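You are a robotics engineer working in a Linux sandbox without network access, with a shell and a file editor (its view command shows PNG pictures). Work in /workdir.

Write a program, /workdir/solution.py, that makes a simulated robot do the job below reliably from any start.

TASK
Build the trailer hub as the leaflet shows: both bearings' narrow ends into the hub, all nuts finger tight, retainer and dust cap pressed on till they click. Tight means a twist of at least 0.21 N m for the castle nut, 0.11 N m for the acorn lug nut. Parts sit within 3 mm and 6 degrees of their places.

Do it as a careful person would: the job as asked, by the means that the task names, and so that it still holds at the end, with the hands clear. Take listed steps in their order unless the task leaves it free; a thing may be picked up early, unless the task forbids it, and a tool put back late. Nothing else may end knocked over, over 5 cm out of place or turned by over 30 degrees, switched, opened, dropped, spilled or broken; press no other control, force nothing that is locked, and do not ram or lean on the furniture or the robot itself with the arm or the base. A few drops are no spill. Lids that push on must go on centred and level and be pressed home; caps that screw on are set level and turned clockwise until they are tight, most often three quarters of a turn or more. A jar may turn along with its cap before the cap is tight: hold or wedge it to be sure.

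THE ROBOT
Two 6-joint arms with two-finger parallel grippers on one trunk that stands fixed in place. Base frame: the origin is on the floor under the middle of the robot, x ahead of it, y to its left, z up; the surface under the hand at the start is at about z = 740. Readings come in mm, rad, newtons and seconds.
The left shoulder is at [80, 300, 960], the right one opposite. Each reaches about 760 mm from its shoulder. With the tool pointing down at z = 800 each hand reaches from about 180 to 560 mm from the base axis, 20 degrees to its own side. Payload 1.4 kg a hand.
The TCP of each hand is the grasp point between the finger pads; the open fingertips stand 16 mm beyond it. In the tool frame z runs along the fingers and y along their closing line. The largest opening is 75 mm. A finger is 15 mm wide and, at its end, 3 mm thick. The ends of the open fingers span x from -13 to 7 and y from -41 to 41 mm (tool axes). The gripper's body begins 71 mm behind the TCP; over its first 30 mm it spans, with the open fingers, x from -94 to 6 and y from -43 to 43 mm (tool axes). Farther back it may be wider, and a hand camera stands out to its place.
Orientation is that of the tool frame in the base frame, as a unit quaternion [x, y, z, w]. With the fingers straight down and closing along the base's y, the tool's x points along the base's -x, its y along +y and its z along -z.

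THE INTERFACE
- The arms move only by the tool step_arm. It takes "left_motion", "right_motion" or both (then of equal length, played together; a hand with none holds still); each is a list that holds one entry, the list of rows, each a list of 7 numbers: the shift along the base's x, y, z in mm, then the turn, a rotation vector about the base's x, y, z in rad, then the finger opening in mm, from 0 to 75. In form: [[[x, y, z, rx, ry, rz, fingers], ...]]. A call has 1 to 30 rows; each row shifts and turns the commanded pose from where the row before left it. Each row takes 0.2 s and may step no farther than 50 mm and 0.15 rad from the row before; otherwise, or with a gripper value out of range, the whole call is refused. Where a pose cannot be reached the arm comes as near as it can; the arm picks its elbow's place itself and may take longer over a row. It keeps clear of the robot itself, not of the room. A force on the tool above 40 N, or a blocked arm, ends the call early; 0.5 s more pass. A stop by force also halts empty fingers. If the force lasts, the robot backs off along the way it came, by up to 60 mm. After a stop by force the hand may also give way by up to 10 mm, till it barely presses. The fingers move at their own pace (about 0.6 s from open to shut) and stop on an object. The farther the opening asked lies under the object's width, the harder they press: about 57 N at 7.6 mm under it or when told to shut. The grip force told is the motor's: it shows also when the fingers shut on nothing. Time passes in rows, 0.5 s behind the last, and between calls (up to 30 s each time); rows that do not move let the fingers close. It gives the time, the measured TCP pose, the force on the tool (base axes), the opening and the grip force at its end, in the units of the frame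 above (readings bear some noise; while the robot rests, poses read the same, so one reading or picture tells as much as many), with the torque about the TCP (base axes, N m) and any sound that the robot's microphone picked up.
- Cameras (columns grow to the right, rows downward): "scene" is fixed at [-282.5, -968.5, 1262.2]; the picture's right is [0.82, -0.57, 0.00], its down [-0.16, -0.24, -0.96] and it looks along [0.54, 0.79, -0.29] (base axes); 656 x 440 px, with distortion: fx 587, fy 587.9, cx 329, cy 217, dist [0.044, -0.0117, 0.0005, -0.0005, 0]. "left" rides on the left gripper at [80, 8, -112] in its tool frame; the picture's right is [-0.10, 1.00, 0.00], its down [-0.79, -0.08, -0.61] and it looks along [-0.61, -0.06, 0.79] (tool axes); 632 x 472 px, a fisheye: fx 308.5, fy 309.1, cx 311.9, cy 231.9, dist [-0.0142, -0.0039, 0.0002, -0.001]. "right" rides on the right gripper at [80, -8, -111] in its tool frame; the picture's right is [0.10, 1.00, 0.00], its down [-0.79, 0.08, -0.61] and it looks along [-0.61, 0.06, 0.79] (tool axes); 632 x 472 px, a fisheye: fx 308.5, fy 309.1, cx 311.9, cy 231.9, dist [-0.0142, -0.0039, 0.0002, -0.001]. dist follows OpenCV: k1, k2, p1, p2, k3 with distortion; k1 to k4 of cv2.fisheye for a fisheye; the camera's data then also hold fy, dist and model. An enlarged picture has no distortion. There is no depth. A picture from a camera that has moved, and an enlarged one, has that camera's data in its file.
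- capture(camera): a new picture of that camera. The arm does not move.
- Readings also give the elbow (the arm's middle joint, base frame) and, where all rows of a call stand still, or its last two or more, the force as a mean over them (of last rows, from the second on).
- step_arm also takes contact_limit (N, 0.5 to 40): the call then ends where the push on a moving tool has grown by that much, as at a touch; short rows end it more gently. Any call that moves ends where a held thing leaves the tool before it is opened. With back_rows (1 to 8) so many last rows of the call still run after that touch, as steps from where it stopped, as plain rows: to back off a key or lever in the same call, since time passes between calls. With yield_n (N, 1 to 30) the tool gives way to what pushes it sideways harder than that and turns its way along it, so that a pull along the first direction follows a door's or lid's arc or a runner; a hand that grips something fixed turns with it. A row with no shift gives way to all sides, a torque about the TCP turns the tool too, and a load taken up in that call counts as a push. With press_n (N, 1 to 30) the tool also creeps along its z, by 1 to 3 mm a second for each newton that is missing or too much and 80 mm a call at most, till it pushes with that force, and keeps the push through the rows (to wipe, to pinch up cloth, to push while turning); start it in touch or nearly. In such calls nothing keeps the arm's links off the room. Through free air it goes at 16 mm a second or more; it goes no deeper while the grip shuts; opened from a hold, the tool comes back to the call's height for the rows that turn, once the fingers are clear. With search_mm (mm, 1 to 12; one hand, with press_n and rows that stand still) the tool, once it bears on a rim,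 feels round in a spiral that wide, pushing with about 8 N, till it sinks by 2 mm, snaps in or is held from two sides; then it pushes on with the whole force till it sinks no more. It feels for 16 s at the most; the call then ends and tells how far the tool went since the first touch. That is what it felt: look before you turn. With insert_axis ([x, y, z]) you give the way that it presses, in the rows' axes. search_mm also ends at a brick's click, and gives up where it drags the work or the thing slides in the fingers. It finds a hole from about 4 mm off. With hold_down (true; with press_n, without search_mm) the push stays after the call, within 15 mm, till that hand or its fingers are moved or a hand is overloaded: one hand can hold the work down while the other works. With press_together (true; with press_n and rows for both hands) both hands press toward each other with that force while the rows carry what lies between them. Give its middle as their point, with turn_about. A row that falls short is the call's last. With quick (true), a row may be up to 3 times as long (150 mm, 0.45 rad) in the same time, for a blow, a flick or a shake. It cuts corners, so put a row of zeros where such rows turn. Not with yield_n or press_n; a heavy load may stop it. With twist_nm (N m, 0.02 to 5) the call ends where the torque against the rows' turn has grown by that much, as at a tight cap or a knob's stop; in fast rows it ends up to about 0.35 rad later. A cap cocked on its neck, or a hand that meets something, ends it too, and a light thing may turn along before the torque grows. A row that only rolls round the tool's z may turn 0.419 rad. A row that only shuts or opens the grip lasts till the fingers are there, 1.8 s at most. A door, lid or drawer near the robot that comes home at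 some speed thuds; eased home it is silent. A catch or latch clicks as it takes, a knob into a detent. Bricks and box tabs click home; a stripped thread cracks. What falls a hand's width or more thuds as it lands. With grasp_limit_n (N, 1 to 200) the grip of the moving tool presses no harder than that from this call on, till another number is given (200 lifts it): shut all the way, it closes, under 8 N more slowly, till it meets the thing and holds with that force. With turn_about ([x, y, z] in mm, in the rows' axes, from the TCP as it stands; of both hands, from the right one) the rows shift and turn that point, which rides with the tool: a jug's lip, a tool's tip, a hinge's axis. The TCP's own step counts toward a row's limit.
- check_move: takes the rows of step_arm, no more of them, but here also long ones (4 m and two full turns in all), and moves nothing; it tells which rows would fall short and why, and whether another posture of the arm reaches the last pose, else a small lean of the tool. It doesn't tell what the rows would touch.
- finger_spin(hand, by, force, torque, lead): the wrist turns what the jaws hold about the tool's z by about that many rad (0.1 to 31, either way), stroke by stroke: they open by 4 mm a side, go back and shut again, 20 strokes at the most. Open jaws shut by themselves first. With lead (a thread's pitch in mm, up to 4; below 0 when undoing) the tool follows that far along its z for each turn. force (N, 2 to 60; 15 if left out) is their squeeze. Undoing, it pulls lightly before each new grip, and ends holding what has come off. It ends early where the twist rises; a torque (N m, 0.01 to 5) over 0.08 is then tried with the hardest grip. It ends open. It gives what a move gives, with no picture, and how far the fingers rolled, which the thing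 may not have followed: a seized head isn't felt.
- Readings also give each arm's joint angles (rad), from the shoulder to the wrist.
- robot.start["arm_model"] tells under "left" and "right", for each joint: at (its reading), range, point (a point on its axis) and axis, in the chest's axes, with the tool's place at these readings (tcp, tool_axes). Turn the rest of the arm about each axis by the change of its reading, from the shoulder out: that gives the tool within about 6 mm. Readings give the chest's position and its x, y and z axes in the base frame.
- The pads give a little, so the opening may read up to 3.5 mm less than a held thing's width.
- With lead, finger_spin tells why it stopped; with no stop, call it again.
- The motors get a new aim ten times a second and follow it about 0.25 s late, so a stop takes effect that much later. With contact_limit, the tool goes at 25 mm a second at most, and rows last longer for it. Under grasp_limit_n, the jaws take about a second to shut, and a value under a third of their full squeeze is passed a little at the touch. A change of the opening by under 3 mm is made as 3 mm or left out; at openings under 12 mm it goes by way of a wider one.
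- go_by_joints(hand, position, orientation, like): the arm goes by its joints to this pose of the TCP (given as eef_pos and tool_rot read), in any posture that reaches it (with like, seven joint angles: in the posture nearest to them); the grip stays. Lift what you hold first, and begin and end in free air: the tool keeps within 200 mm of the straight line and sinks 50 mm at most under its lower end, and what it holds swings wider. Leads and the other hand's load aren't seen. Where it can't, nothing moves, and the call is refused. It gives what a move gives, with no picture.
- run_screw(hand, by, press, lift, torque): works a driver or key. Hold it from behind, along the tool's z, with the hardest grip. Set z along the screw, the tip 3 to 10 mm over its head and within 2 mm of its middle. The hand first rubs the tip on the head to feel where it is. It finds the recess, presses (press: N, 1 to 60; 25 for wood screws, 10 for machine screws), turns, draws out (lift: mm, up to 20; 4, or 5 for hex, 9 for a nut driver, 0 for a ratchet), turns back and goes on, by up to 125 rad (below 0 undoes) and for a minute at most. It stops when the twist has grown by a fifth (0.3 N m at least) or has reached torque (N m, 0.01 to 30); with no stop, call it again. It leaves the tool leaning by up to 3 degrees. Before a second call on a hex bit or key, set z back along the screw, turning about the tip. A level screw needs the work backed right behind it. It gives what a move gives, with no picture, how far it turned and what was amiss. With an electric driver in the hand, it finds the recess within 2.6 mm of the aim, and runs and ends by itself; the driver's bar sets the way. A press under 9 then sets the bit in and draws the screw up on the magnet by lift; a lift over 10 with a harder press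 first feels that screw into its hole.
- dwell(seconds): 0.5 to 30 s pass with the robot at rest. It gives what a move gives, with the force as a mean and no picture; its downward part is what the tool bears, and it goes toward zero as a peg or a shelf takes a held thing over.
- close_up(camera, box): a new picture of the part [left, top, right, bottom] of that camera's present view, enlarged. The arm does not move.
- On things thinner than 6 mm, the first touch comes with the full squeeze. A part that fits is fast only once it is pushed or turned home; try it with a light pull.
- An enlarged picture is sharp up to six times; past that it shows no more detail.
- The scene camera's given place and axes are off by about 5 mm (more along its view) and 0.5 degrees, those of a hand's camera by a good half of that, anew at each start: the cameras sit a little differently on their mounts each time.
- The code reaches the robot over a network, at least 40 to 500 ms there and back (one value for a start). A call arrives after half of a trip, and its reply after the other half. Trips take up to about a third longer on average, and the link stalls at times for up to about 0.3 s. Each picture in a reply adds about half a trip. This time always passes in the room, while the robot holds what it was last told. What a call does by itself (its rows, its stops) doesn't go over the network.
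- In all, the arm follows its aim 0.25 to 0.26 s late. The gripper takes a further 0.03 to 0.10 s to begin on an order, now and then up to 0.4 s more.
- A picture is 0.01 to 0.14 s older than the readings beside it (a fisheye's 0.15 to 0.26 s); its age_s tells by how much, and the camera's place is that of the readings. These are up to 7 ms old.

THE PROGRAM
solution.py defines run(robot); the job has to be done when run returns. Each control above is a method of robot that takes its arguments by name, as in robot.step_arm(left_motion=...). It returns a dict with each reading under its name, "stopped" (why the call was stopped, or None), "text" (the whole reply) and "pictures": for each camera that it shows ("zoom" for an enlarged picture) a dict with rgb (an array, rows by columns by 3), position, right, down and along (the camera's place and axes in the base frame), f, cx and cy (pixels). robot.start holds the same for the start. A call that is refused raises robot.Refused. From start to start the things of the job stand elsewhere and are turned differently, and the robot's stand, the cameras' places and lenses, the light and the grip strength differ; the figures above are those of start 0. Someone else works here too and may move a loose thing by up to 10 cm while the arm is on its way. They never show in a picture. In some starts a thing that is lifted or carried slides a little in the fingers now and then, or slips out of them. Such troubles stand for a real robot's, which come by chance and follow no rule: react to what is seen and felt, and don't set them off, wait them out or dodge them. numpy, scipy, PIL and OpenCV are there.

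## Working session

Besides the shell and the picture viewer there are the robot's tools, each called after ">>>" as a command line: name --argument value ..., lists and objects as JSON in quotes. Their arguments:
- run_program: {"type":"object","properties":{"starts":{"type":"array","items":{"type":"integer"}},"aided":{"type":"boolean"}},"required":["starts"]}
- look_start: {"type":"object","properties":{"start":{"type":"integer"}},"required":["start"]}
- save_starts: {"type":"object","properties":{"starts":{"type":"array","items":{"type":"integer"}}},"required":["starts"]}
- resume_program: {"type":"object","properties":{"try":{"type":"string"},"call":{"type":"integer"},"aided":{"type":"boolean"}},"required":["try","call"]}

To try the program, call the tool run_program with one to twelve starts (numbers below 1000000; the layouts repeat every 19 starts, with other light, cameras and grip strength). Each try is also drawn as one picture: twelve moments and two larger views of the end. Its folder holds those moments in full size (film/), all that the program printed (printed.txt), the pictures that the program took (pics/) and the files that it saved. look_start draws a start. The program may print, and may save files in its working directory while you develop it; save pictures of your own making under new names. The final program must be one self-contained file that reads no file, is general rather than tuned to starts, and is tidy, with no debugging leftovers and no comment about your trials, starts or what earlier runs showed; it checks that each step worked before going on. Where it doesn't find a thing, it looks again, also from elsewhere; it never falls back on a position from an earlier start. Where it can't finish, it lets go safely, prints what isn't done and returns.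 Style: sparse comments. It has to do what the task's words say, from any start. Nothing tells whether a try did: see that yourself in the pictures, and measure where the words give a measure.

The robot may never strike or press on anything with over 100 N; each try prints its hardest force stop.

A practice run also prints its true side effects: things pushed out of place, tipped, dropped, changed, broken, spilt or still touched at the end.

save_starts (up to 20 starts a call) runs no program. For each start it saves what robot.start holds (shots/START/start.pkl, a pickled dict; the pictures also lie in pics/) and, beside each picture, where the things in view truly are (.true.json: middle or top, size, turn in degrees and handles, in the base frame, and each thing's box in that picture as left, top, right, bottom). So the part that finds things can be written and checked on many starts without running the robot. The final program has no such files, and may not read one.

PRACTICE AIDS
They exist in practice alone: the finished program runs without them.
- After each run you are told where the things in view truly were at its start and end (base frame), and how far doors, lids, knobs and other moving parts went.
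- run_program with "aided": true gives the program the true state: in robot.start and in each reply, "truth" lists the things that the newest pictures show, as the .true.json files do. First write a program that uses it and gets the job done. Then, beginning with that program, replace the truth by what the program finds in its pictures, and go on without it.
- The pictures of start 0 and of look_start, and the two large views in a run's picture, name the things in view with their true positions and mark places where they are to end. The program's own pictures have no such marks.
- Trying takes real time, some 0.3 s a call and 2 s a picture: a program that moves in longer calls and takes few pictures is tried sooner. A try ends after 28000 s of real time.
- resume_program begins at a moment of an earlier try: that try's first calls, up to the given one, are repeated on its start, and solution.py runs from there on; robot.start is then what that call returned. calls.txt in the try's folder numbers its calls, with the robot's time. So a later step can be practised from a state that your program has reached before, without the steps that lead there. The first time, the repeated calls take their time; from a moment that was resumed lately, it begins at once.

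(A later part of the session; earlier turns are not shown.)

```bash
cd /workdir && cat src/8_fit.py src/9_run.py
```

```text
# ---------------------------------------------------------------- putting the parts on

class Step:
    """How a part goes on, in heights of its lower face: where it meets a rim, is let go and ends."""

    def __init__(self, kind, mouth, low, seat, lean=12, over=164.0, twist=0.0):
        self.kind, self.mouth, self.low, self.seat = kind, mouth, low, seat
        self.lean, self.over, self.twist, self.stud, self.clicked = lean, over, twist, None, False


STEPS = [Step(seal, 67.8, 58.5, 57.4, lean=-15), Step(inner, 130.9, 80, 67.8), Step(hub, None, 59, 57.5, over=167),
         Step(outer, 130.9, 125.8, 117.7), Step(washer, 149.3, 139, 132.2), Step(castle, 149.3, 144.5, 135, twist=0.36),
         Step(retainer, 151.3, 142, 138.3, over=168), Step(cap, 132.5, 129.7, 128.5, over=168),
         *(Step(lug, 128, 119, 109.6, over=150, twist=0.24) for _ in STUDS)]
GAP = 3.0
PITCH = 1.5
SIXTH = np.pi / 3
HEADINGS = np.arange(36) * 10 * DEGREE
Wrench = collections.namedtuple("Wrench", "hold gape first span")


def runs(free):
    """For each of a ring of places, how many free ones follow it downward and upward."""
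    twice = np.r_[free, free].astype(int)
    count = lambda row: int(np.cumprod(row[1:len(free)]).sum())
    return [(count(twice[i + len(free)::-1]), count(twice[i:])) for i in range(len(free))]


class Assembly(Handling):
    def base(self, step, hub_pose=None):
        """The pose, at the table's level, of the axis that a step's part goes on."""
        if step.kind is not lug and hub_pose is None:
            return self.stand.pose
        offset = STUDS[step.stud] * [1, 1, 0] if step.kind is lug else np.zeros(3)
        return (hub_pose or self.hub.pose) @ Pose(offset - 57.5 * Z)

    def sight(self, hand, step, picture):
        """The step's axis as a picture shows it."""
        others = self.screens(hand) + [(t.kind.shape, t.pose) for t in self.mounted if t is not self.hub]
        if not self.hub:
            ray = unit(self.stand.centre - picture.pose.p)
            pose, score = locate(picture, stand, [self.stand.pose.shifted(ray * d) for d in (0, -6, 6)], 8, (8, 0.04), others)
            log('  stand', pose and pose @ (130 * Z) - self.stand.pose @ (130 * Z))  #dev
            if score < 0.3:
                raise Trouble("cannot make out the stand")
            self.sightings.append((hand, hand.read, self.stand, hand.pose.inv @ pose))
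            return pose
        others = [(STAND[4:5], self.stand.pose)] + others[:2 if hand.held else 1] + [
            (t.kind.shape, t.pose) for t in self.mounted if t.kind in (castle, retainer, cap, lug)]
        ray = unit(self.hub.centre - picture.pose.p)
        pose, score = locate(picture, hub, [self.hub.pose.shifted(ray * d) for d in (0, -5, 5)], 8, (6, 0.04), others)
        if score < 0.65:
            pose, score = locate(picture, hub, hub.spins(self.hub.pose), 12, (6, 0.04), others, tries=4)
        if score < 0.4:
            raise Trouble("cannot make out the hub")
        pose = hub.nearest(pose, self.hub.pose)
        spun = about(2, bearing_of(pose.R[:, 0]) - bearing_of(self.hub.pose.R[:, 0]))
        log('  hub', pose @ (90 * Z) - self.hub.pose @ (90 * Z), 'tilt', angle(pose.axis, Z) / DEGREE, 'spun', rotvec(spun)[2] / DEGREE, score)  #dev
        for thing in self.mounted:
            if thing.kind in (hub, lug):
                thing.pose = thing.pose.turned(spun, self.stand.pose.p)
        return self.base(step, pose)

    def view_of_work(self, hand, step):
        spots = [(self.hub.pose @ (55 * Z), 85) if self.hub else (self.stand.pose @ ((step.mouth or 70) * 0.6 * Z), 100)]
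        if hand.held:
            spots.append((hand.part @ (step.kind.middle * Z), step.kind.span + 10))
        return hand.look(*spots)

    def headings(self, hand, step, hold, heights, opening, margin=0.8):
        """The postures, at some heights, that hold a part on its axis at each heading, and which of them are free."""
        base, hold = Pose(self.base(step).p), self.squared(hold)
        tools = [[base @ Pose(h * Z, about(2, heading)) @ hold.inv for h in heights] for heading in HEADINGS]
        postures = np.array([[inverse(hand.side, tool) for tool in column] for column in tools])
        free = ease(postures).min(1) > 0.04
        if free.any():
            rooms = self.room(hand, postures[free].reshape(-1, 6), opening, laden=False)
            free[free] = rooms.reshape(-1, len(heights)).min(1) > margin
        return postures, free

    def behind_cap(self, point, eye):
        return any(CAP[0].hides(t.pose.inv @ [point], t.pose.inv @ eye)[0] for t in self.mounted if t.kind is cap)

    def approach(self, hand, step, hold, margin=0.8):
        """The best (cost, tool pose) from which to bring a part down, held so."""
        heights = step.over, (step.over + step.low) / 2, step.low
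        postures, free = self.headings(hand, step, hold, heights, step.kind.width + 6, margin)
        options = []
        for q, ok, (down, up) in zip(postures, free, runs(free)):
            eye = forward(hand.side, q[-1]) @ hand.mount.p
            if ok and not (step.kind is lug and self.behind_cap(self.base(step) @ (129 * Z), eye)):
                tool, cost = forward(hand.side, q[0]), comfort(q) + 0.3 * max(0, 3 - min(down, up))
                if step.kind is hub:
                    # A stud that points away from the shoulder would be hard to reach.
                    cost += 0.6 * math.cos(5 * (bearing_of((tool @ hold).R[:, 0]) - bearing_of(tool.p - shoulder(hand.side))))
                options.append((cost, tool))
        return min(options, key=lambda option: option[0]) if options else None

    def mountable(self, step, most):
        """A function that lists, for a thing, the left hand's grasps with which it can go on."""
        @functools.lru_cache(None)
        def cost_of(lean):
            if not -50 <= lean <= most or (step.kind is hub and not 0 <= lean <= 25):
                return None
            R = tool_axes(0, lean * DEGREE)
            found = self.approach(self.left, step, Pose(max(step.kind.pinch, 7) * Z - R @ PINCH, R).inv)
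            return found and found[0] + abs(lean - step.lean) / 16

        return lambda thing: [grasp._replace(cost=grasp.cost + cost_of(lean_of(grasp.tool.inv @ thing.pose)))
                              for grasp in self.grasps(self.left, thing, lambda lean: cost_of(lean) is not None)]

    def align(self, hand, step, height, aside=0.0, tolerance=0.9):
        """Bring the held part level and on its axis, as far over a height as the shoulder will then lower it."""
        for attempt in range(5):
            picture = self.view_of_work(hand, step)
            self.feel(hand, picture)
            part, target = hand.part, self.sight(hand, step, picture)
            place = target @ (height * Z) - GAP * hand.drift(hand.hold.p)[:3] + aside * unit(hand.pose.R[:, 0] * [1, 1, 0])
            miss, tilt = part.p - place, angle(part.axis, target.axis)
            log('  align', miss, tilt / DEGREE); import devtools; devtools.compare(hand, step, target)  #dev
            if np.linalg.norm(miss[:2]) < tolerance + 0.15 * attempt and abs(miss[2]) < 2 and tilt < 1.8 * DEGREE:
                break
            goal = Pose(place, swing(part.axis, target.axis) @ part.R) @ hand.hold.inv
            if np.linalg.norm(miss) > 3 or tilt > 2 * DEGREE:
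                hand.line(goal, step=10)
            hand.settle(goal, hand.hold.p, rounds=3)
        return target

    @staticmethod
    def height(hand, target):
        return (target.inv @ hand.part.p)[2]

    def wriggle(self, hand, wobble):
        """Turn the held part to and fro and round a small spiral, bearing on it lightly, so that it finds its way."""
        start, pivot = hand.pose, hand.part.p
        phases = np.linspace(0, 1, 17)[1:]
        for extent in (0.4, 0.25, 0.12, 0.0):
            poses = [start.turned(about(2, -extent * math.sin(2 * np.pi * t)), pivot)
                     .shifted(wobble * math.sin(np.pi * t) * np.array([math.cos(12 * t), math.sin(12 * t), 0])) for t in phases]
            postures = np.array([inverse(hand.side, pose) for pose in poses])
            rooms = self.room(hand, np.vstack([hand.q, postures]), hand.width, laden=False)
            if ease(postures).min() > -0.02 and rooms.min() > min(rooms[0], 3) - wobble - 0.5:
                break
        hand.follow(postures, rest=1, force=-4 * Z)

    def sink(self, hand, target, height, stride):
        """Lower the held part along its axis to a height; tells whether it got there."""
        catches = 0
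        for _ in range(40):
            before = self.height(hand, target)
            depth = min(stride, before - height + 1.5)
            if before < height + 0.5 or catches > 2:
                break
            if stride < 5:
                hand.dip(depth, hand.hold.p)
            else:
                hand.line(Pose(target @ ((before - depth) * Z), hand.part.R) @ hand.hold.inv, step=6, rest=1)
            log('  sink', target.inv @ hand.part.p, hand.force)  #dev
            if before - self.height(hand, target) < 0.4 * depth:
                catches += 1
                self.wriggle(hand, 1.2 * catches)
                log('  wriggled', target.inv @ hand.part.p, hand.force)  #dev
        hand.relax()
        return self.height(hand, target) < height + 0.5

    def enter(self, hand, step):
        """Feed the held part in past its rim; where it will not go, try a little to either side."""
        depth = min(6.0, step.mouth - step.low)
        for aside in (0, -1.6, 1.6, -3, 3):
            target = self.align(hand, step, step.mouth, aside)
            hand.dip(self.height(hand, target) - step.mouth + 1, hand.hold.p)
            self.sink(hand, target, step.mouth - depth, 3.5)
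            picture = self.view_of_work(hand, step)
            self.feel(hand, picture)
            target = self.sight(hand, step, picture)
            height = self.height_seen(hand.part, step.kind, target, picture)
            log('  entered', target.inv @ hand.part.p, 'height', height, 'tilt', angle(hand.part.axis, target.axis) / DEGREE); import devtools; devtools.compare(hand, step, target)  #dev
            if height < step.mouth - 0.6 * depth and angle(hand.part.axis, target.axis) < 8 * DEGREE:
                return target
            hand.line(hand.pose.shifted((step.mouth + GAP + 1 - min(height, step.mouth)) * Z), step=4)
        raise Trouble("the " + step.kind.name + " will not go on")

    @staticmethod
    def height_seen(pose, kind, target, picture):
        """The height of a part on an axis, by its line of sight more than by its apparent size."""
        centre, ray = target.inv @ (pose @ (kind.middle * Z)), unit(pose.p - picture.pose.p) @ target.R
        slide = -(centre[:2] @ ray[:2]) / (ray[:2] @ ray[:2] + 0.3)
        return centre[2] + slide * ray[2] - kind.middle

    def bring_on(self, step):
        hand = self.left
        plan = self.approach(hand, step, hand.hold) or self.approach(hand, step, hand.hold, -1.5)
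        if not plan:
            raise Trouble("held badly")
        self.travel(hand, plan[1])
        if step.kind is hub:
            self.feel(hand, hand.look((hand.part @ (50 * Z), 90)))
            target = self.stand.pose
            goal = Pose(target @ (155 * Z), swing(hand.part.axis, Z) @ hand.part.R) @ hand.hold.inv
            hand.line(goal, step=8)
            hand.settle(goal, hand.hold.p, rounds=3)
        else:
            top = 151.5 if step.kind is cap else 149.3
            if step.kind is not lug and step.mouth < top - 5:
                target = self.align(hand, step, top, tolerance=2.2)
                if not self.sink(hand, target, step.mouth + GAP + 3, 16):
                    raise Trouble("caught on the spindle")
            target = self.enter(hand, step)
        if step.low < (step.mouth or 200) - 7 and not self.sink(hand, target, step.low, 14 if step.kind in (hub, inner) else 3.5):
            if self.height(hand, target) > step.low + 4 and step.kind in (hub, seal):
                raise Trouble("caught on the spindle")

    def wrench(self, step):
        """The hold on a nut with which the hand can turn it farthest, and the heading to start from."""
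        best = None
        for play, lean in itertools.product((15, 10), np.arange(-10, 41, 5)):
            R, gape = tool_axes(0, lean * DEGREE), step.kind.width + play
            hold = Pose((24 if step.kind is lug else 9) * Z - R @ PINCH, R).inv
            postures, free = self.headings(self.left, step, hold, (step.seat, step.seat + 7), gape)
            for i, (down, _) in enumerate(runs(free)):
                worth = min(down, 19) + play / 2 - abs(lean - 10) / 8 - comfort(postures[i]) - comfort(postures[i - down])
                worth -= 8 * (down < 7)
                if free[i] and down >= 4 and (not best or worth > best[0]):
                    best = worth, Wrench(hold, gape, HEADINGS[i], min(down, 19) * 10 * DEGREE)
        if not best:
            raise Trouble("no room to turn the " + step.kind.name)
        log('  wrench', lean_of(best[1].hold), best[1].gape, best[1].first / DEGREE, best[1].span / DEGREE)  #dev
        return best[1]

    def stroke(self, hand, arc, squeeze, twist, pace=0.135):
        """Shut the fingers on a nut and turn it clockwise; tells how far, and whether the nut held them back."""
        start, pivot, stopped = hand.pose, hand.part.p, False
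        postures = [inverse(hand.side, start.turned(about(2, -a), pivot).shifted(-a * PITCH / 2 / np.pi * Z))
                    for a in np.linspace(0, arc, int(abs(arc) / pace) + 2)[1:]]
        hand.opening = 0.0
        try:
            hand.follow(postures, wait=5, rest=1, force=-1.5 * Z, grasp_limit_n=squeeze, twist_nm=twist)
        except Trouble as trouble:
            stopped = "torque" in str(trouble)
            if not stopped and "left the tool" not in str(trouble):
                raise
        turned = arc / 2 - wrapped(rotvec(hand.pose.R @ start.R.T)[2] + arc / 2)
        log('  stroke', turned / DEGREE, stopped, 'w', hand.width, 'drift', hand.part.p - pivot, hand.reply['left_ft_torque']); import devtools; devtools.tell(hand, 'nut', above=830)  #dev
        return turned, stopped

    def start_thread(self, step):
        """Give a nut that has just been put on as much of a turn as there is room for."""
        hand = self.left
        hand.hold = self.squared(hand.hold)
        free = self.headings(hand, step, hand.hold, (step.low,), step.kind.width + 8)[1]
        room = runs(free)[round(bearing_of(hand.part.R[:, 0]) / DEGREE / 10) % 36][0]
        if room > 2 and abs(lean_of(hand.hold)) < 30:
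            self.stroke(hand, min(room - 2, 12) * 10 * DEGREE, 200, 0.15)

    def regrip(self, nut, wrench, near):
        """Bring the open fingers round a nut's flats, as far back as they may go; tells by how much they fall short."""
        hand, slack = self.left, max(0.1, SIXTH - wrench.span + 0.2)
        hand.opening = wrench.gape

        def shortfall():
            return max(-0.1, (wrench.first - bearing_of(nut.pose.R[:, 0]) + slack) % SIXTH - slack)

        for attempt in range(4):
            short = shortfall()
            goal = Pose(nut.pose.p, about(2, wrench.first - short)) @ wrench.hold.inv
            if attempt:
                hand.line(goal, step=8)
            elif near:
                back = (wrench.first - short - bearing_of((hand.pose @ wrench.hold).R[:, 0]) + 1) % (2 * np.pi) - 1
                hand.follow([inverse(hand.side, goal.turned(about(2, -a), nut.pose.p))
                             for a in np.linspace(back, 0, int(abs(back) / 0.25) + 2)[1:]], wait=3, quick=True, grasp_limit_n=200)
            else:
                self.travel(hand, max((goal.shifted(h * Z) for h in (20, 13, 6)), key=lambda pose: ease(inverse(hand.side, pose)) > 0))
            seen = self.see(hand, nut, 8, others=[(t.kind.shape, t.pose) for t in self.mounted if t.kind is cap])
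            nut.pose = Pose(seen.p, about(2, bearing_of(seen.R[:, 0])))
            miss = (hand.pose @ wrench.hold).inv @ nut.pose
            log('  regrip', miss.p, wrapped(6 * bearing_of(miss.R[:, 0])) / 6 / DEGREE)  #dev
            room = 3.5 + attempt / 2
            if (abs(miss.p) < (room, (wrench.gape - nut.kind.width) / 2 - 2, room)).all() and abs(wrapped(6 * (short - shortfall()))) < 1.2:
                hand.hold = hand.pose.inv @ nut.pose
                return short
        raise Trouble("cannot get a grip on the " + nut.kind.name)

    def screw(self, step, nut):
        """Run a nut down with a light grip, stroke by stroke, and tighten it slowly till it twice stops the hand."""
        hand, kind, wrench = self.left, step.kind, self.wrench(step)
        stiff, stops, total = False, 0, 0.0
        while total < 20 * np.pi:
            expected = bearing_of(nut.pose.R[:, 0])
            arc = (wrench.span // SIXTH * SIXTH or wrench.span) - self.regrip(nut, wrench, total > 0)
            lag = wrapped(bearing_of(nut.pose.R[:, 0]) - expected)
            if stiff or (total > 0 and lag > 0.2):
                turned, stiff = self.stroke(hand, np.clip(arc, 0.3, 0.7), 200, step.twist, 0.03)
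                stops = (stops + 1) * (stiff and abs(hand.width - kind.width) < 2.5)
            else:
                turned, stiff = self.stroke(hand, max(arc, 0.3), 270 / kind.radius, 0.16)
                stiff = stiff or hand.width > kind.width + 0.8
            nut.pose = Pose(nut.pose.p - turned * PITCH / 2 / np.pi * Z, about(2, bearing_of((hand.pose @ wrench.hold).R[:, 0])))
            total += max(turned, 0.5)
            if stops > 1:
                hand.grip(wrench.gape)
                return self.withdraw(hand, 30)
        raise Trouble("the " + kind.name + " does not come tight")

    def press_home(self, step):
        """Press on a part with the fingertips till it clicks."""
        hand, tip = self.left, np.array([2.0, 0, 16])
        top = step.seat + step.kind.height
        options = [self.approach(hand, Step(step.kind, None, top + 3, 0, over=top + 20), Pose(-R @ tip, R).inv)
                   for R in (tool_axes(0, lean * DEGREE) for lean in (0, 10, 20, 30))]
        if not any(options):
            raise Trouble("no room to press the " + step.kind.name)
        tool = min(((plan[0] + 0.5 * k, plan[1]) for k, plan in enumerate(options) if plan), key=lambda plan: plan[0])[1]
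        hand.opening = 25.0 if step.kind is retainer else 13.0
        self.travel(hand, tool)
        target = self.sight(hand, step, self.view_of_work(hand, step))
        goal = Pose(target @ (top * Z) - 5 * hand.drift(tip)[:3] - tool.R @ tip, tool.R)
        hand.line(goal, step=8)
        hand.settle(goal, tip, rounds=3)
        self.touch_down(hand, tip, 10)
        hand.heard = []
        with contextlib.suppress(Trouble):
            for force in (10, 18, 25, 31, 36):
                hand.push(force, tip)
                log('  push', force, target.inv @ (hand.pose @ tip), hand.force, hand.heard)  #dev
                if hand.heard:
                    break
        hand.relax()
        hand.line(hand.pose.shifted(25 * Z), step=10)
        return bool(hand.heard)




# ---------------------------------------------------------------- the job

class Job(Assembly):
    def candidates(self, kind):
        """The loose things of a kind; for want of one bearing, the other is taken as lying upside down."""
        if kind in self.lacking() and (kind is not lug or all(t.kind is not lug for t in self.things)):
            self.survey()
        bearings = [t for t in self.things if t.kind in (inner, outer)]
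        if kind in (inner, outer) and bearings and all(t.kind is not kind for t in bearings):
            bearings[-1].kind, bearings[-1].pose = kind, bearings[-1].pose @ Pose(kind.height * Z, about(0, np.pi))
        things = [t for t in self.things if t.kind is kind]
        if not things:
            raise Trouble("cannot find the " + kind.name)
        return things

    def shift(self, things, worth):
        """Move the first of some things that can be got at or else one that hems them in."""
        def apart(other):
            return min(np.linalg.norm(other.centre - thing.centre) for thing in things) - other.kind.span

        for thing in things + [t for t in sorted(self.things, key=apart) if t not in things and apart(t) < 110]:
            with contextlib.suppress(Blocked):
                return self.restage(thing, worth if thing in things else self.handiness)
        raise Blocked("cannot get at the " + things[0].kind.name)

    def clear_round_spindle(self):
        """Take away what would be hard to reach once the hub is on."""
        for _ in range(2):
            self.mounted += [Thing(hub, self.stand.pose @ Pose(57.5 * Z)), Thing(cap, self.stand.pose @ Pose(128.5 * Z))]
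            near = [t for t in self.things if t.kind is not hub for apart in [np.linalg.norm((t.centre - self.stand.centre)[:2])]
                    if apart < 100 or (apart < 220 and all(len(self.grasps(hand, t)) < 6 for hand in self.hands))]
            del self.mounted[-2:]
            for thing in near:
                with contextlib.suppress(Blocked):
                    self.restage(thing, self.handiness)

    def fetch(self, step):
        """Get a step's part into the left hand, held so that it can go on."""
        direct, anyhow = self.mountable(step, 50 if step.kind is lug else 37), self.mountable(step, 50)

        def worth(thing):
            options = direct(thing)
            return cheapest(options).cost if options else 9 + self.handiness(thing)

        for moves in range(6):
            things = sorted(self.candidates(step.kind), key=lambda t: worth(t) + self.random.uniform(0, 3 * self.setbacks))
            for choices in (direct, anyhow)[:1 + (moves > 1 or self.setbacks > 0)]:
                if choices(things[0]):
                    return self.take(self.left, things[0], choices)
            self.shift(things, worth)
        raise Trouble("cannot get the " + step.kind.name + " ready")

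    def inspect(self, step, least=0.4):
        """The pose on its axis in which a step's part is seen, from here or from elsewhere; None if it is not there."""
        hand, kind = self.left, step.kind
        for attempt in range(4):
            if attempt or np.linalg.norm(hand.pose.p - self.base(step) @ (step.over * Z)) > 70:
                self.face(hand, step, attempt)
            picture = hand.look((self.base(step) @ (110 * Z), 100 if kind is not lug else 130))
            if kind is hub:
                target, others = self.stand.pose, self.screens(hand) + [(STAND[4:5], self.stand.pose)]
            else:
                target = self.sight(hand, step, picture)
                shift = target @ self.base(step).inv
                others = self.screens(hand) + [(STAND[4:5], shift @ self.stand.pose)] * (kind not in (cap, lug)) + [
                    (t.kind.shape, shift @ t.pose) for t in self.mounted if t.kind is (cap if kind is lug else hub)]
            heights = np.arange(step.seat, (step.mouth or 100) + 6, 7)
            guesses = [pose for h in heights for pose in kind.spins(target @ Pose(h * Z))]
            pose, score = locate(picture, kind, guesses, 9, (4, 0.06), others, tries=5)
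            if score > least:
                height = (target.inv @ pose.p)[2] if kind is hub else self.height_seen(pose, kind, target, picture)
                seen = target.inv @ pose
                log('  inspect', kind.name, 'height', height, 'seat', step.seat, seen.p, 'tilt', angle(seen.axis, Z) / DEGREE, score)  #dev
                ray = unit(pose.p - picture.pose.p) @ target.R
                return self.base(step) @ seen.shifted(ray * (height - seen.p[2]) / ray[2])

    def face(self, hand, step, variant):
        """Bring the camera to where it has a step's place in clear view."""
        point = self.base(step) @ ((step.seat + 10) * Z)
        ahead = bearing_of(point - shoulder(hand.side)) + (0, -0.6, 0.6, 0)[variant]
        views = itertools.product(range(190, 320, 25), range(20, 56, 5), np.arange(-8, 9) * 0.25)
        for far, slant, aside in sorted(views, key=lambda v: v[0] / 8 + abs(v[1] - 40) + 20 * abs(v[2])):
            pose = self.viewpoint(hand, point, far, slant * DEGREE, ahead + aside)
            if self.usable(hand, pose) and not (step.kind is lug and self.behind_cap(point, pose @ hand.mount.p)):
                hand.opening = 75.0
                return self.travel(hand, pose)
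        raise Trouble("no view of the " + step.kind.name)

    def judge(self, step, pose, highest):
        """Go on if a part lies level on its axis below a height; else it counts as loose again."""
        thing, self.started = self.started, None
        if pose is None:
            raise Missing(thing)
        thing.pose, seen = pose, self.base(step).inv @ pose
        if seen.p[2] > highest or angle(seen.axis, Z) > 8 * DEGREE or np.linalg.norm(seen.p[:2]) > (9 if step.kind is hub else 4):
            self.things.append(thing)
            raise Trouble("the " + step.kind.name + " sits askew")
        self.started = thing
        return seen.p[2]

    def fit(self, step):
        """Take a step on from wherever it stands, and check it."""
        hand, kind = self.left, step.kind
        if not self.started:
            if kind is hub and not hand.held:
                self.clear_round_spindle()
                self.calibrate(hand)
            if not hand.held:
                self.fetch(step)
            self.bring_on(step)
            if step.twist:
                self.start_thread(step)
            self.started = hand.held
            self.things.remove(self.started)
            self.let_go(hand, 30)
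        thing, clicks = self.started, kind in (retainer, cap)
        self.judge(step, self.inspect(step), max(step.low, step.seat) + 4 if step.twist or clicks else step.seat + 3.5)
        if step.twist:
            self.screw(step, thing)
        if clicks:
            step.clicked = self.press_home(step) or step.clicked
        if step.twist or clicks:
            height = self.judge(step, self.inspect(step), step.low + 4)
            if height > step.seat + 2.5 or (clicks and not step.clicked):
                raise Trouble("the " + kind.name + " is not home")
        thing.pose = Pose(self.base(step) @ (step.seat * Z), about(2, bearing_of(thing.pose.R[:, 0])))
        self.mounted.append(thing)
        self.started, self.hub = None, thing if kind is hub else self.hub

    def recover(self, step, trouble):
        """Get clear, and find out anew where things are."""
        lost = [(trouble.thing, trouble.thing.centre)] if isinstance(trouble, Missing) else []
        for hand in self.hands:
            if hand.held or hand.pose.p[2] < TABLE + 175:
                hand.call("dwell", seconds=0.5)
                if hand.held and not self.grasped(hand, hand.held.kind):
                    lost.append((hand.held, hand.pose.p))
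                    hand.held = None
                if not hand.held and hand.opening < hand.width:
                    hand.grip(hand.width + 10)
                with contextlib.suppress(Trouble):
                    self.withdraw(hand, 30)
        for hand in self.hands:
            if hand.held:
                with contextlib.suppress(Trouble):
                    self.feel(hand, hand.look((hand.part @ (hand.held.kind.middle * Z), hand.held.kind.span + 25)))
                if hand is self.right or hand.held.kind is not step.kind or self.setbacks % 2 == 0 or "badly" in str(trouble):
                    self.set_down(hand)
        for thing, point in lost:
            self.things = [t for t in self.things if t is not thing]
            if thing.kind is step.kind and np.linalg.norm((point - self.base(step).p)[:2]) < 45 and self.inspect(step, 0.55):
                self.started = thing
            else:
                self.started = None if thing is self.started else self.started
                self.survey(first=[point])

    def set_down(self, hand):
        hand.held.pose = hand.part
        self.put(hand, self.rests(hand.held, self.handiness))

    def persist(self, step):
        trouble = None
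        for self.setbacks in range(12):
            try:
                if trouble:
                    self.recover(step, trouble)
                return self.fit(step)
            except Trouble as again:
                trouble = again
                import traceback; log('TROUBLE', step.kind.name, self.setbacks, trouble, [f.name for f in traceback.extract_tb(again.__traceback__)][1:]); self.checkpoint('trouble')  #dev
        raise trouble

    def build(self):
        self.get_bearings()
        self.survey()
        self.checkpoint('surveyed')  #dev
        self.assemble()

    def assemble(self):
        for k, step in list(enumerate(STEPS))[len(self.mounted):]:
            if step.kind is lug:
                step.stud = 2 * k % len(STUDS)
            log('STEP', k, step.kind.name)  #dev
            self.persist(step)
            self.checkpoint('step%d' % k)  #dev

    def checkpoint(self, name):  #dev
        pass  #dev

    def leave(self):
        """Set down what is held and draw both hands back."""
        for hand in self.hands:
            with contextlib.suppress(Trouble):
                if hand.held:
                    self.withdraw(hand)
                    self.set_down(hand)
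        for hand in self.hands:
            with contextlib.suppress(Trouble):
                self.make_way(hand)


def run(robot):
    job = Job(robot)
    try:
        job.build()
    except Trouble as trouble:
        print("Stopped:", trouble)
        print("Not fitted:", ", ".join(kind.name for kind in PARTS[len(job.mounted):]))
    job.leave()
```

```bash
cd /workdir && cat src/1_geometry.py src/2_shapes.py src/3_pictures.py
```

```text
"""Builds the trailer hub on its spindle with two arms and their hand cameras."""
import collections
import contextlib
import functools
import itertools
import math

import cv2
import numpy as np
from scipy.optimize import least_squares
from scipy.spatial import ConvexHull
from scipy.spatial.transform import Rotation

cv2.setNumThreads(1)
X, Y, Z = np.eye(3)
DEGREE = np.pi / 180
TABLE = 740.0
from devtools import log, trace  #dev


def unit(v):
    return v / (np.linalg.norm(v, axis=-1, keepdims=True) + 1e-12)


def turn(vector):
    return Rotation.from_rotvec(vector).as_matrix()


def rotvec(matrix):
    return Rotation.from_matrix(matrix).as_rotvec()


def angle(a, b):
    return float(np.arccos(np.clip(unit(a) @ unit(b), -1, 1)))


def bearing_of(v):
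    return math.atan2(v[1], v[0])


def wrapped(a):
    return (a + np.pi) % (2 * np.pi) - np.pi


def swing(a, b):
    """The least turn that takes direction a to direction b."""
    axis = np.cross(a, b)
    if np.linalg.norm(axis) < 1e-9:
        axis = np.cross(a, X if abs(unit(a)[0]) < 0.9 else Y)
    return turn(unit(axis) * angle(a, b))


class Pose:
    def __init__(self, p=(0, 0, 0), R=None):
        self.p = np.array(p, float)
        self.R = np.eye(3) if R is None else np.array(R, float)

    def __matmul__(self, other):
        if isinstance(other, Pose):
            return Pose(self.p + self.R @ other.p, self.R @ other.R)
        return np.asarray(other, float) @ self.R.T + self.p

    @property
    def inv(self):
        return Pose(-self.R.T @ self.p, self.R.T)

    @property
    def axis(self):
        return self.R[:, 2]

    def shifted(self, d):
        return Pose(self.p + d, self.R)

    def turned(self, R, about=None):
        about = self.p if about is None else about
        return Pose(about + R @ (self.p - about), R @ self.R)


# ---------------------------------------------------------------- shapes

class Lathe:
    """A surface of revolution; the profile (r, z) runs with the solid on its left."""

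    def __init__(self, profile, at=(0, 0), faint=(), step=2.0, solid=True):
        self.at, self.solid = np.array([*at, 0.0]), solid
        profile = np.array(profile, float)
        self.a, self.b = profile[:-1], profile[1:]
        along = unit(self.b - self.a)
        self.normal = np.c_[along[:, 1], -along[:, 0]]
        closed = np.allclose(profile[0], profile[-1])
        rings = []
        for i, (r, z) in enumerate(profile[:-1] if closed else profile):
            if r > 0:
                before = self.normal[i - 1 if i or closed else 0]
                after = self.normal[min(i, len(along) - 1)]
                count = int(np.clip(2 * np.pi * r / step, 12, 90))
                for t in np.arange(count) * 2 * np.pi / count:
                    rings.append([r, z, np.cos(t), np.sin(t), *before, *after, i not in faint])
        self.rings = np.array(rings)
        walls = [(i, (k + 0.5) / n) for i, length in enumerate(np.linalg.norm(self.b - self.a, axis=1))
                 for n in [int(round(length / step))] for k in range(n) if abs(self.normal[i, 0]) > 0.2]
        self.wall = np.array([[*(self.a[i] + s * (self.b[i] - self.a[i])), *self.normal[i]]
                              for i, s in walls]).reshape(-1, 4)

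    def edges(self, eye):
        eye = eye - self.at
        r, z, c, s, r1, z1, r2, z2, sharp = self.rings.T
        out, up = eye[0] * c + eye[1] * s - r, eye[2] - z
        front1, front2 = r1 * out + z1 * up > 0, r2 * out + z2 * up > 0
        keep = (front1 != front2) | ((sharp > 0) & front1)
        points, tangents = [np.c_[r * c, r * s, z][keep]], [np.c_[-s, c, 0 * s][keep]]
        r, z, nr, nz = self.wall.T
        cos = (r - nz / nr * (eye[2] - z)) / (np.hypot(*eye[:2]) + 1e-9)
        keep = (abs(cos) < 0.97) & (nr > 0)
        for sign in (1, -1):
            t = np.arctan2(eye[1], eye[0]) + sign * np.arccos(cos[keep])
            c, s = np.cos(t), np.sin(t)
            points.append(np.c_[(r[keep] + 0.01) * c, (r[keep] + 0.01) * s, z[keep]])
            tangents.append(np.c_[-nz[keep] * c, -nz[keep] * s, nr[keep]])
        return np.vstack(points) + self.at, np.vstack(tangents)

    def hides(self, points, eye):
        if not self.solid:
            return np.zeros(len(points), bool)
        p, d = (points - self.at)[:, None], unit(eye - points)[:, None]
        nr, nz = self.normal.T
        level = abs(nr) < 1e-6
        gap = (self.normal * self.a).sum(1) - nz * p[..., 2]
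        rate = nz * d[..., 2]
        qa = nr ** 2 * (d[..., :2] ** 2).sum(-1) - rate ** 2
        qb = nr ** 2 * (p[..., :2] * d[..., :2]).sum(-1) + gap * rate
        qc = nr ** 2 * (p[..., :2] ** 2).sum(-1) - gap ** 2
        root = qb ** 2 - qa * qc
        hidden = np.zeros(len(points), bool)
        span = self.b - self.a
        with np.errstate(all="ignore"):
            for sign in (1, -1):
                t = np.where(level, gap / rate, (sign * np.sqrt(root) - qb) / qa)
                r = np.hypot(p[..., 0] + t * d[..., 0], p[..., 1] + t * d[..., 1]) - self.a[:, 0]
                z = p[..., 2] + t * d[..., 2] - self.a[:, 1]
                s = (r * span[:, 0] + z * span[:, 1]) / (span ** 2).sum(1)
                hidden |= ((t > 0.4) & (s >= 0) & (s <= 1) & (abs(r * nr + z * nz) < 0.05)).any(1)
        return hidden


class Block:
    """A convex solid given by its corners."""

    def __init__(self, corners, step=2.0, solid=True, drawn=True):
        corners = np.array(corners, float)
        hull = ConvexHull(corners)
        self.corners, self.solid = corners, solid
        self.planes = np.unique(hull.equations.round(5), axis=0)
        samples = []
        for i, face in enumerate(hull.simplices if drawn else []):
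            for k, j in enumerate(hull.neighbors[i]):
                n1, n2 = hull.equations[i, :3], hull.equations[j, :3]
                if j > i and n1 @ n2 < 0.999:
                    a, b = corners[np.delete(face, k)]
                    n = int(np.linalg.norm(b - a) / step)
                    samples += [[*(a + (m + 0.5) / n * (b - a)), *unit(b - a), *n1, *n2] for m in range(n)]
        self.samples = np.array(samples).reshape(-1, 4, 3)

    def edges(self, eye):
        p, tangent, n1, n2 = self.samples.transpose(1, 0, 2)
        keep = (((eye - p) * n1).sum(1) > 0) | (((eye - p) * n2).sum(1) > 0)
        return p[keep], tangent[keep]

    def hides(self, points, eye, margin=-0.05):
        if not self.solid:
            return np.zeros(len(points), bool)
        height = points @ self.planes[:, :3].T + self.planes[:, 3] - margin
        rate = (eye - points) @ self.planes[:, :3].T + 1e-9
        t = -height / rate
        return np.where(rate < 0, t, 0).max(1).clip(0) < np.where(rate > 0, t, 1).min(1).clip(None, 1)


class Squashed:
    def __init__(self, piece, scale):
        self.piece, self.scale = piece, np.array(scale)

    def edges(self, eye):
        points, tangents = self.piece.edges(eye / self.scale)
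        return points * self.scale, unit(tangents * self.scale)

    def hides(self, points, eye):
        return self.piece.hides(points / self.scale, eye / self.scale)


def prism(outline, z0, z1, at=(0, 0), **kw):
    return Block([(x + at[0], y + at[1], z) for x, y in outline for z in (z0, z1)], **kw)


def polygon(radius, n, phase=0.0):
    return [(radius * np.cos(t), radius * np.sin(t)) for t in phase + np.arange(n) * 2 * np.pi / n]


def rectangle(a, b):
    return [(a, b), (-a, b), (-a, -b), (a, -b)]


def outline_of(shape, pose, eye, others=()):
    """The edge points and tangents of a shape that can be seen from eye, in the shape's frame."""
    local = pose.inv @ eye
    points, tangents = map(np.vstack, zip(*(piece.edges(local) for piece in shape)))
    for pieces, where in [(shape, pose), *others]:
        into, seen_from = where.inv @ pose, where.inv @ eye
        for piece in pieces:
            keep = ~piece.hides(into @ points, seen_from)
            points, tangents = points[keep], tangents[keep]
    return points, tangents


SEAL = [Lathe([(20.2, 0), (25, 0), (25.05, 9.5), (22, 9.8), (20.3, 9.7), (19.3, 8.6), (19.3, 0.9), (20.2, 0)], faint=(5, 6))]
BEARING = [Lathe([(13.87, 0), (21.35, 0), (21.35, 2.1), (19.5, 2.1), (17.5, 13), (17.9, 13), (17.9, 14.6), (13.87, 14.6),
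                  (12.85, 13.55), (12.85, 0.95), (13.87, 0)], faint=(3, 4, 5))]
WASHER = [Lathe([(9.9, 0), (18.5, 0), (18.55, 2.5), (18.1, 2.9), (9.9, 2.9), (9.9, 0)], faint=(2,))]
RETAINER = [Lathe([(17.5, 0), (19.85, 0), (19.85, 14), (19.42, 14.6), (9.9, 14.6), (9.9, 12.8), (17.5, 12.8), (17.5, 0)],
                  faint=(2, 5, 6))]
CAP = [Lathe([(23, 0), (24.6, 0), (24.5, 4), (27.4, 4), (27.5, 5.6), (24.5, 5.2), (24.7, 29.7), (23.6, 33.4),
              (12, 35.7), (0, 36)], faint=(2, 3, 6))]
CASTLE = [Block([(x, y, z) for radius, z in ((16.55, 0), (16.55, 11.4), (16, 12.4)) for x, y in polygon(radius, 6)], step=1.2),
          prism(polygon(11.4, 6), 12.3, 12.4, step=1.2, solid=False),
          *(Block([turn((k + 0.5) * np.pi / 3 * Z) @ [x, y, z] for x in (11.3, 13.65) for y in (-3.85, 3.85)
                   for z in (12.4, 16.2)], step=3.7) for k in range(6))]
LUG = [Lathe([(6.7, 6), (6.7, 0.9), (7.55, 0), (10, 0), (10.5, 0.5), (10.4, 6.2), (6.7, 6)], faint=(0, 4), step=1.5),
       prism(polygon(11.05, 6), 6.6, 27.5, step=1.2),
       Lathe([(9.35, 27.6), (8.95, 29.8), (7.75, 31.8), (5.5, 33.4), (2.9, 34.4), (0, 34.7)], faint=(1, 2, 3, 4), step=1.5)]
STUDS = np.array([(x, y, 70.5) for x, y in polygon(57.15, 5)])
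HUB = [Lathe([(14.6, 0), (29, 0), (29, 44.2), (72, 44.2), (72, 52.3), (28.9, 52.3), (28.9, 60.8), (28.9, 75),
              (25, 74.9), (25, 68.5), (22, 68.5), (22, 60.2), (14.6, 60.2), (14.6, 0)], faint=(0, 2, 5), step=2.5),
       *(Lathe([(6.1, 52.4), (6.1, 69.5), (5.1, 70.5), (0, 70.5)], at=stud[:2], faint=(1, 2)) for stud in STUDS)]
STAND = [prism(rectangle(60, 75), 9.9, 10, step=4), prism(rectangle(60, 75), 0, 9.9, drawn=False),
         prism(rectangle(22, 22), 10, 46, drawn=False), prism(rectangle(38.35, 38.35), 48.2, 48.4, step=4),
         Lathe([(23.1, 52), (23.1, 57.2), (19.1, 57.4), (19.1, 67.8), (12.35, 68), (12.35, 130.9), (9.35, 130.9),
                (9.35, 148.3), (8.5, 149.3), (0, 149.3)], faint=(0, 7)),
         *(Lathe([(5.1, 14.6), (0, 14.6)], at=xy, step=3) for xy in rectangle(49.3, 64.3))]
PEGS = [(x, 85) for x in range(-100, 101, 50)]
BOARD = [prism(rectangle(130, 120), 9.9, 10, step=6), prism(rectangle(130, 120), 0, 9.9, drawn=False),
         *(Lathe([(5.6, 10), (5.6, 18), (0, 18)], at=xy, step=1.5) for xy in PEGS)]


def fingers(opening):
    tip = [(x, y, 16) for x in (-3.5, 7.3) for y in (-0.1, 2.87)]
    root = [(x, y, -4) for x in (-23, 7.3) for y in (0.2, 6.35)]
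    rest = [(x, y, -70) for x in (-79, 7.3) for y in (1.5, 20)]
    return [Block([(x, side * (opening / 2 + y), z) for x, y, z in corners], step=0.8, drawn=drawn)
            for side in (1, -1) for corners, drawn in ((tip + root, True), (root + rest, False))]


# ---------------------------------------------------------------- pictures

class Picture:
    """A picture with its camera at pose (x right, y down, z along the view)."""

    def __init__(self, data, pose):
        self.rgb, self.pose = np.ascontiguousarray(data["rgb"]), pose
        self.f = np.array([data["f"], data.get("fy", data["f"])])
        self.centre = np.array([data["cx"], data["cy"]])
        self.dist = data["dist"] if data.get("model") == "fisheye" else None

    def project(self, points):
        v = self.pose.inv @ points
        if self.dist is None:
            return self.centre + self.f * v[..., :2] / np.maximum(v[..., 2:], 1e-3)
        r = np.hypot(v[..., 0], v[..., 1]) + 1e-9
        t = np.arctan2(r, v[..., 2])
        k = self.dist
        t = np.where(t < 1.05, t * (1 + t * t * (k[0] + t * t * (k[1] + t * t * (k[2] + t * t * k[3])))), 9)
        return self.centre + self.f * v[..., :2] * (t / r)[..., None]

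    def sample(self, points, grain):
        """The colours at an array of points about grain mm apart, and where they are known."""
        uv = self.project(points).astype(np.float32)
        shrink = grain * self.f[0] / np.linalg.norm(points[len(points) // 2, points.shape[1] // 2] - self.pose.p)
        rgb = cv2.GaussianBlur(self.rgb, (0, 0), 0.45 * shrink) if shrink > 1.3 else self.rgb
        known = ((uv > 1) & (uv < np.array(rgb.shape[1::-1]) - 2)).all(-1)
        return cv2.remap(rgb, uv, None, cv2.INTER_LINEAR, borderMode=cv2.BORDER_REPLICATE), known


class Patch:
    """The part of a picture round a point, seen squarely, at grain mm a pixel."""

    def __init__(self, picture, point, half, grain, gain=1.0):
        eye = picture.pose.p
        self.pose = Pose(eye, swing(picture.pose.axis, point - eye) @ picture.pose.R)
        distance = np.linalg.norm(point - eye)
        self.grain, self.f, self.half = grain, distance / grain, int(half / grain)
        u, v = np.meshgrid(*2 * [np.arange(-self.half, self.half + 1) * grain])
        self.rgb, self.known = picture.sample(self.pose @ np.dstack([u, v, 0 * u + distance]), grain)
        tone = cv2.GaussianBlur(np.log(self.rgb.astype(np.float32) + 20), (0, 0), 0.8)
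        gx, gy = (cv2.Sobel(tone, -1, i, 1 - i, scale=1 / 8) for i in (1, 0))
        self.tensor = np.dstack([(a * b).sum(2) for a, b in ((gx, gx), (gx, gy), (gy, gy))])
        self.tensor *= self.known[..., None] * np.float32(gain ** 2)

    def project(self, points, tangents):
        v, t = self.pose.inv @ points, tangents @ self.pose.R
        xy = v[:, :2] / v[:, 2:]
        along = unit(t[:, :2] - xy * t[:, 2:])
        return self.half + self.f * xy, np.c_[-along[:, 1], along[:, 0]], v

    def covers(self, uv):
        i = np.clip(uv.round().astype(int), 0, 2 * self.half)
        return self.known[i[:, 1], i[:, 0]] & (abs(uv - self.half).max(1) < self.half - 1)

    @staticmethod
    def across(tensor, nx, ny):
        xx, xy, yy = np.moveaxis(tensor, -1, 0)
        energy = xx * nx * nx + 2 * xy * nx * ny + yy * ny * ny
        return np.sqrt(np.maximum(energy - 4 * (xx + yy - energy), 0))

    def profiles(self, uv, normal, offsets):
        at = (uv[:, None] + normal[:, None] * offsets[:, None]).astype(np.float32)
        return self.across(cv2.remap(self.tensor, at, None, cv2.INTER_LINEAR), normal[:, :1], normal[:, 1:])

    def responses(self):
        if not hasattr(self, "maps"):
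            t = np.arange(12) * np.pi / 12
            self.maps = np.array([cv2.GaussianBlur(edginess(self.across(self.tensor, np.cos(a), np.sin(a)), 0.05),
                                                   (0, 0), 0.8) for a in t], np.float32)
        return self.maps


def edginess(strength, half=0.03):
    return strength ** 2 / (strength ** 2 + half ** 2)


def search(patch, shape, pose, reach, others=(), count=1, samples=150):
    """Slide a shape across the patch by up to reach mm; gives the best (score, pose) pairs."""
    points, tangents = outline_of(shape, pose, patch.pose.p, others)
    if len(points) < 12:
        return []
    pick = np.linspace(0, len(points) - 1, min(samples, len(points))).astype(int)
    uv, normal, _ = patch.project(pose @ points[pick], tangents[pick] @ pose.R.T)
    n = max(1, int(reach / patch.grain))
    bins = np.round(np.arctan2(normal[:, 1], normal[:, 0]) / np.pi * 12).astype(int) % 12
    maps, total = patch.responses(), np.zeros((2 * n + 1, 2 * n + 1), np.float32)
    for (u, v), b in zip(uv.round().astype(int).tolist(), bins):
        u0, v0 = max(0, n - u), max(0, n - v)
        part = maps[b, max(0, v - n):max(0, v + n + 1), max(0, u - n):max(0, u + n + 1)]
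        total[v0:v0 + part.shape[0], u0:u0 + part.shape[1]] += part
    peaks = np.argwhere(total == cv2.dilate(total, np.ones((5, 5))))
    peaks = peaks[np.argsort(-total[tuple(peaks.T)])[:count]]
    scale = (patch.pose.inv @ pose.p)[2] / patch.f
    return [(total[v, u] / len(pick), pose.shifted(patch.pose.R @ [u - n, v - n, 0] * scale)) for v, u in peaks]


def refine(patch, shape, pose, prior, slack, others=(), reaches=(5, 4, 3, 2, 2)):
    """Pull a shape's edges onto those of the patch, held to prior within slack (mm, rad)."""
    stiff = np.repeat(1 / np.array(slack, float) ** 2, 3)
    points, tangents = outline_of(shape, pose, patch.pose.p, others)
    if len(points) < 12:
        return pose
    for reach in reaches:
        uv, normal, v = patch.project(pose @ points, tangents @ pose.R.T)
        offsets = np.arange(-reach - 1, reach + 1.1, 0.5)
        g = patch.profiles(uv, normal, offsets)
        left, mid, right = g[:, :-2], g[:, 1:-1], g[:, 2:]
        shift = offsets[1:-1] + 0.25 * (left - right) / np.minimum(left - 2 * mid + right, -1e-9)
        worth = edginess(mid) * ((mid > left) & (mid >= right))
        shift = np.where(worth > 0, shift, 99)
        push = patch.f / v[:, 2:] * np.c_[normal, -(normal * v[:, :2]).sum(1) / v[:, 2]] @ patch.pose.R.T
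        J = np.c_[push, np.cross(points @ pose.R.T, push)]
        off = np.r_[pose.p - prior.p, rotvec(pose.R @ prior.R.T)]
        step = np.zeros(6)
        for width in (0.7 * reach, 0.5 * reach, 0.4 * reach):
            w = worth * np.exp(-0.5 * ((shift - (J @ step)[:, None]) / width) ** 2)
            w /= (w.sum(1, keepdims=True) + 0.15) * (2 * width) ** 2
            step = np.linalg.solve(J.T * w.sum(1) @ J + np.diag(stiff), J.T @ (w * shift).sum(1) - stiff * off)
        pose = Pose(pose.p + step[:3], turn(step[3:]) @ pose.R)
    return pose


def match(patch, shape, pose, others=()):
    """The share of a shape's visible edges that lie on edges of the patch, and their number."""
    points, tangents = outline_of(shape, pose, patch.pose.p, others)
    uv, normal, _ = patch.project(pose @ points, tangents @ pose.R.T)
    inside = patch.covers(uv)
    if inside.sum() < 12:
        return 0.0, 0
    g = patch.profiles(uv[inside], normal[inside], np.arange(-2, 2.1, 0.5))
    peak = g[:, 2:-2].max(1)
    return float((edginess(peak) * (peak >= g.max(1) * 0.97)).mean()), int(inside.sum())


def locate(picture, kind, guesses, reach, slack, others=(), tries=3):
    """The pose near one of the guesses at which a kind of thing best fits the picture, and how well."""
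    middle = kind.middle * Z
    coarse = Patch(picture, guesses[0] @ middle, kind.span + reach + 4, 2.4 * kind.grain, kind.gain)
    hits = [(score, pose, guess) for guess in guesses
            for score, pose in search(coarse, kind.shape, guess, reach, others, count=2)]
    best, fine = (None, 0.0), None
    for _, pose, guess in sorted(hits, key=lambda hit: -hit[0])[:tries]:
        prior = Pose(pose.p, guess.R)
        pose = refine(coarse, kind.shape, pose, prior, slack, others, (4, 3, 2, 2))
        if fine is None or np.linalg.norm(pose.p - anchor) > 4:
            fine, anchor = Patch(picture, pose @ middle, kind.span + 8, kind.grain, kind.gain), pose.p
        pose = refine(fine, kind.shape, pose, prior, slack, others, (4, 3, 2))
        score = match(fine, kind.shape, pose, others)[0]
        if score > best[1]:
            best = pose, score
            shown = fine  #dev
    if best[0] is not None: trace(kind.name, shown, [(kind.shape, best[0], others)], best[1])  #dev
    return best
```

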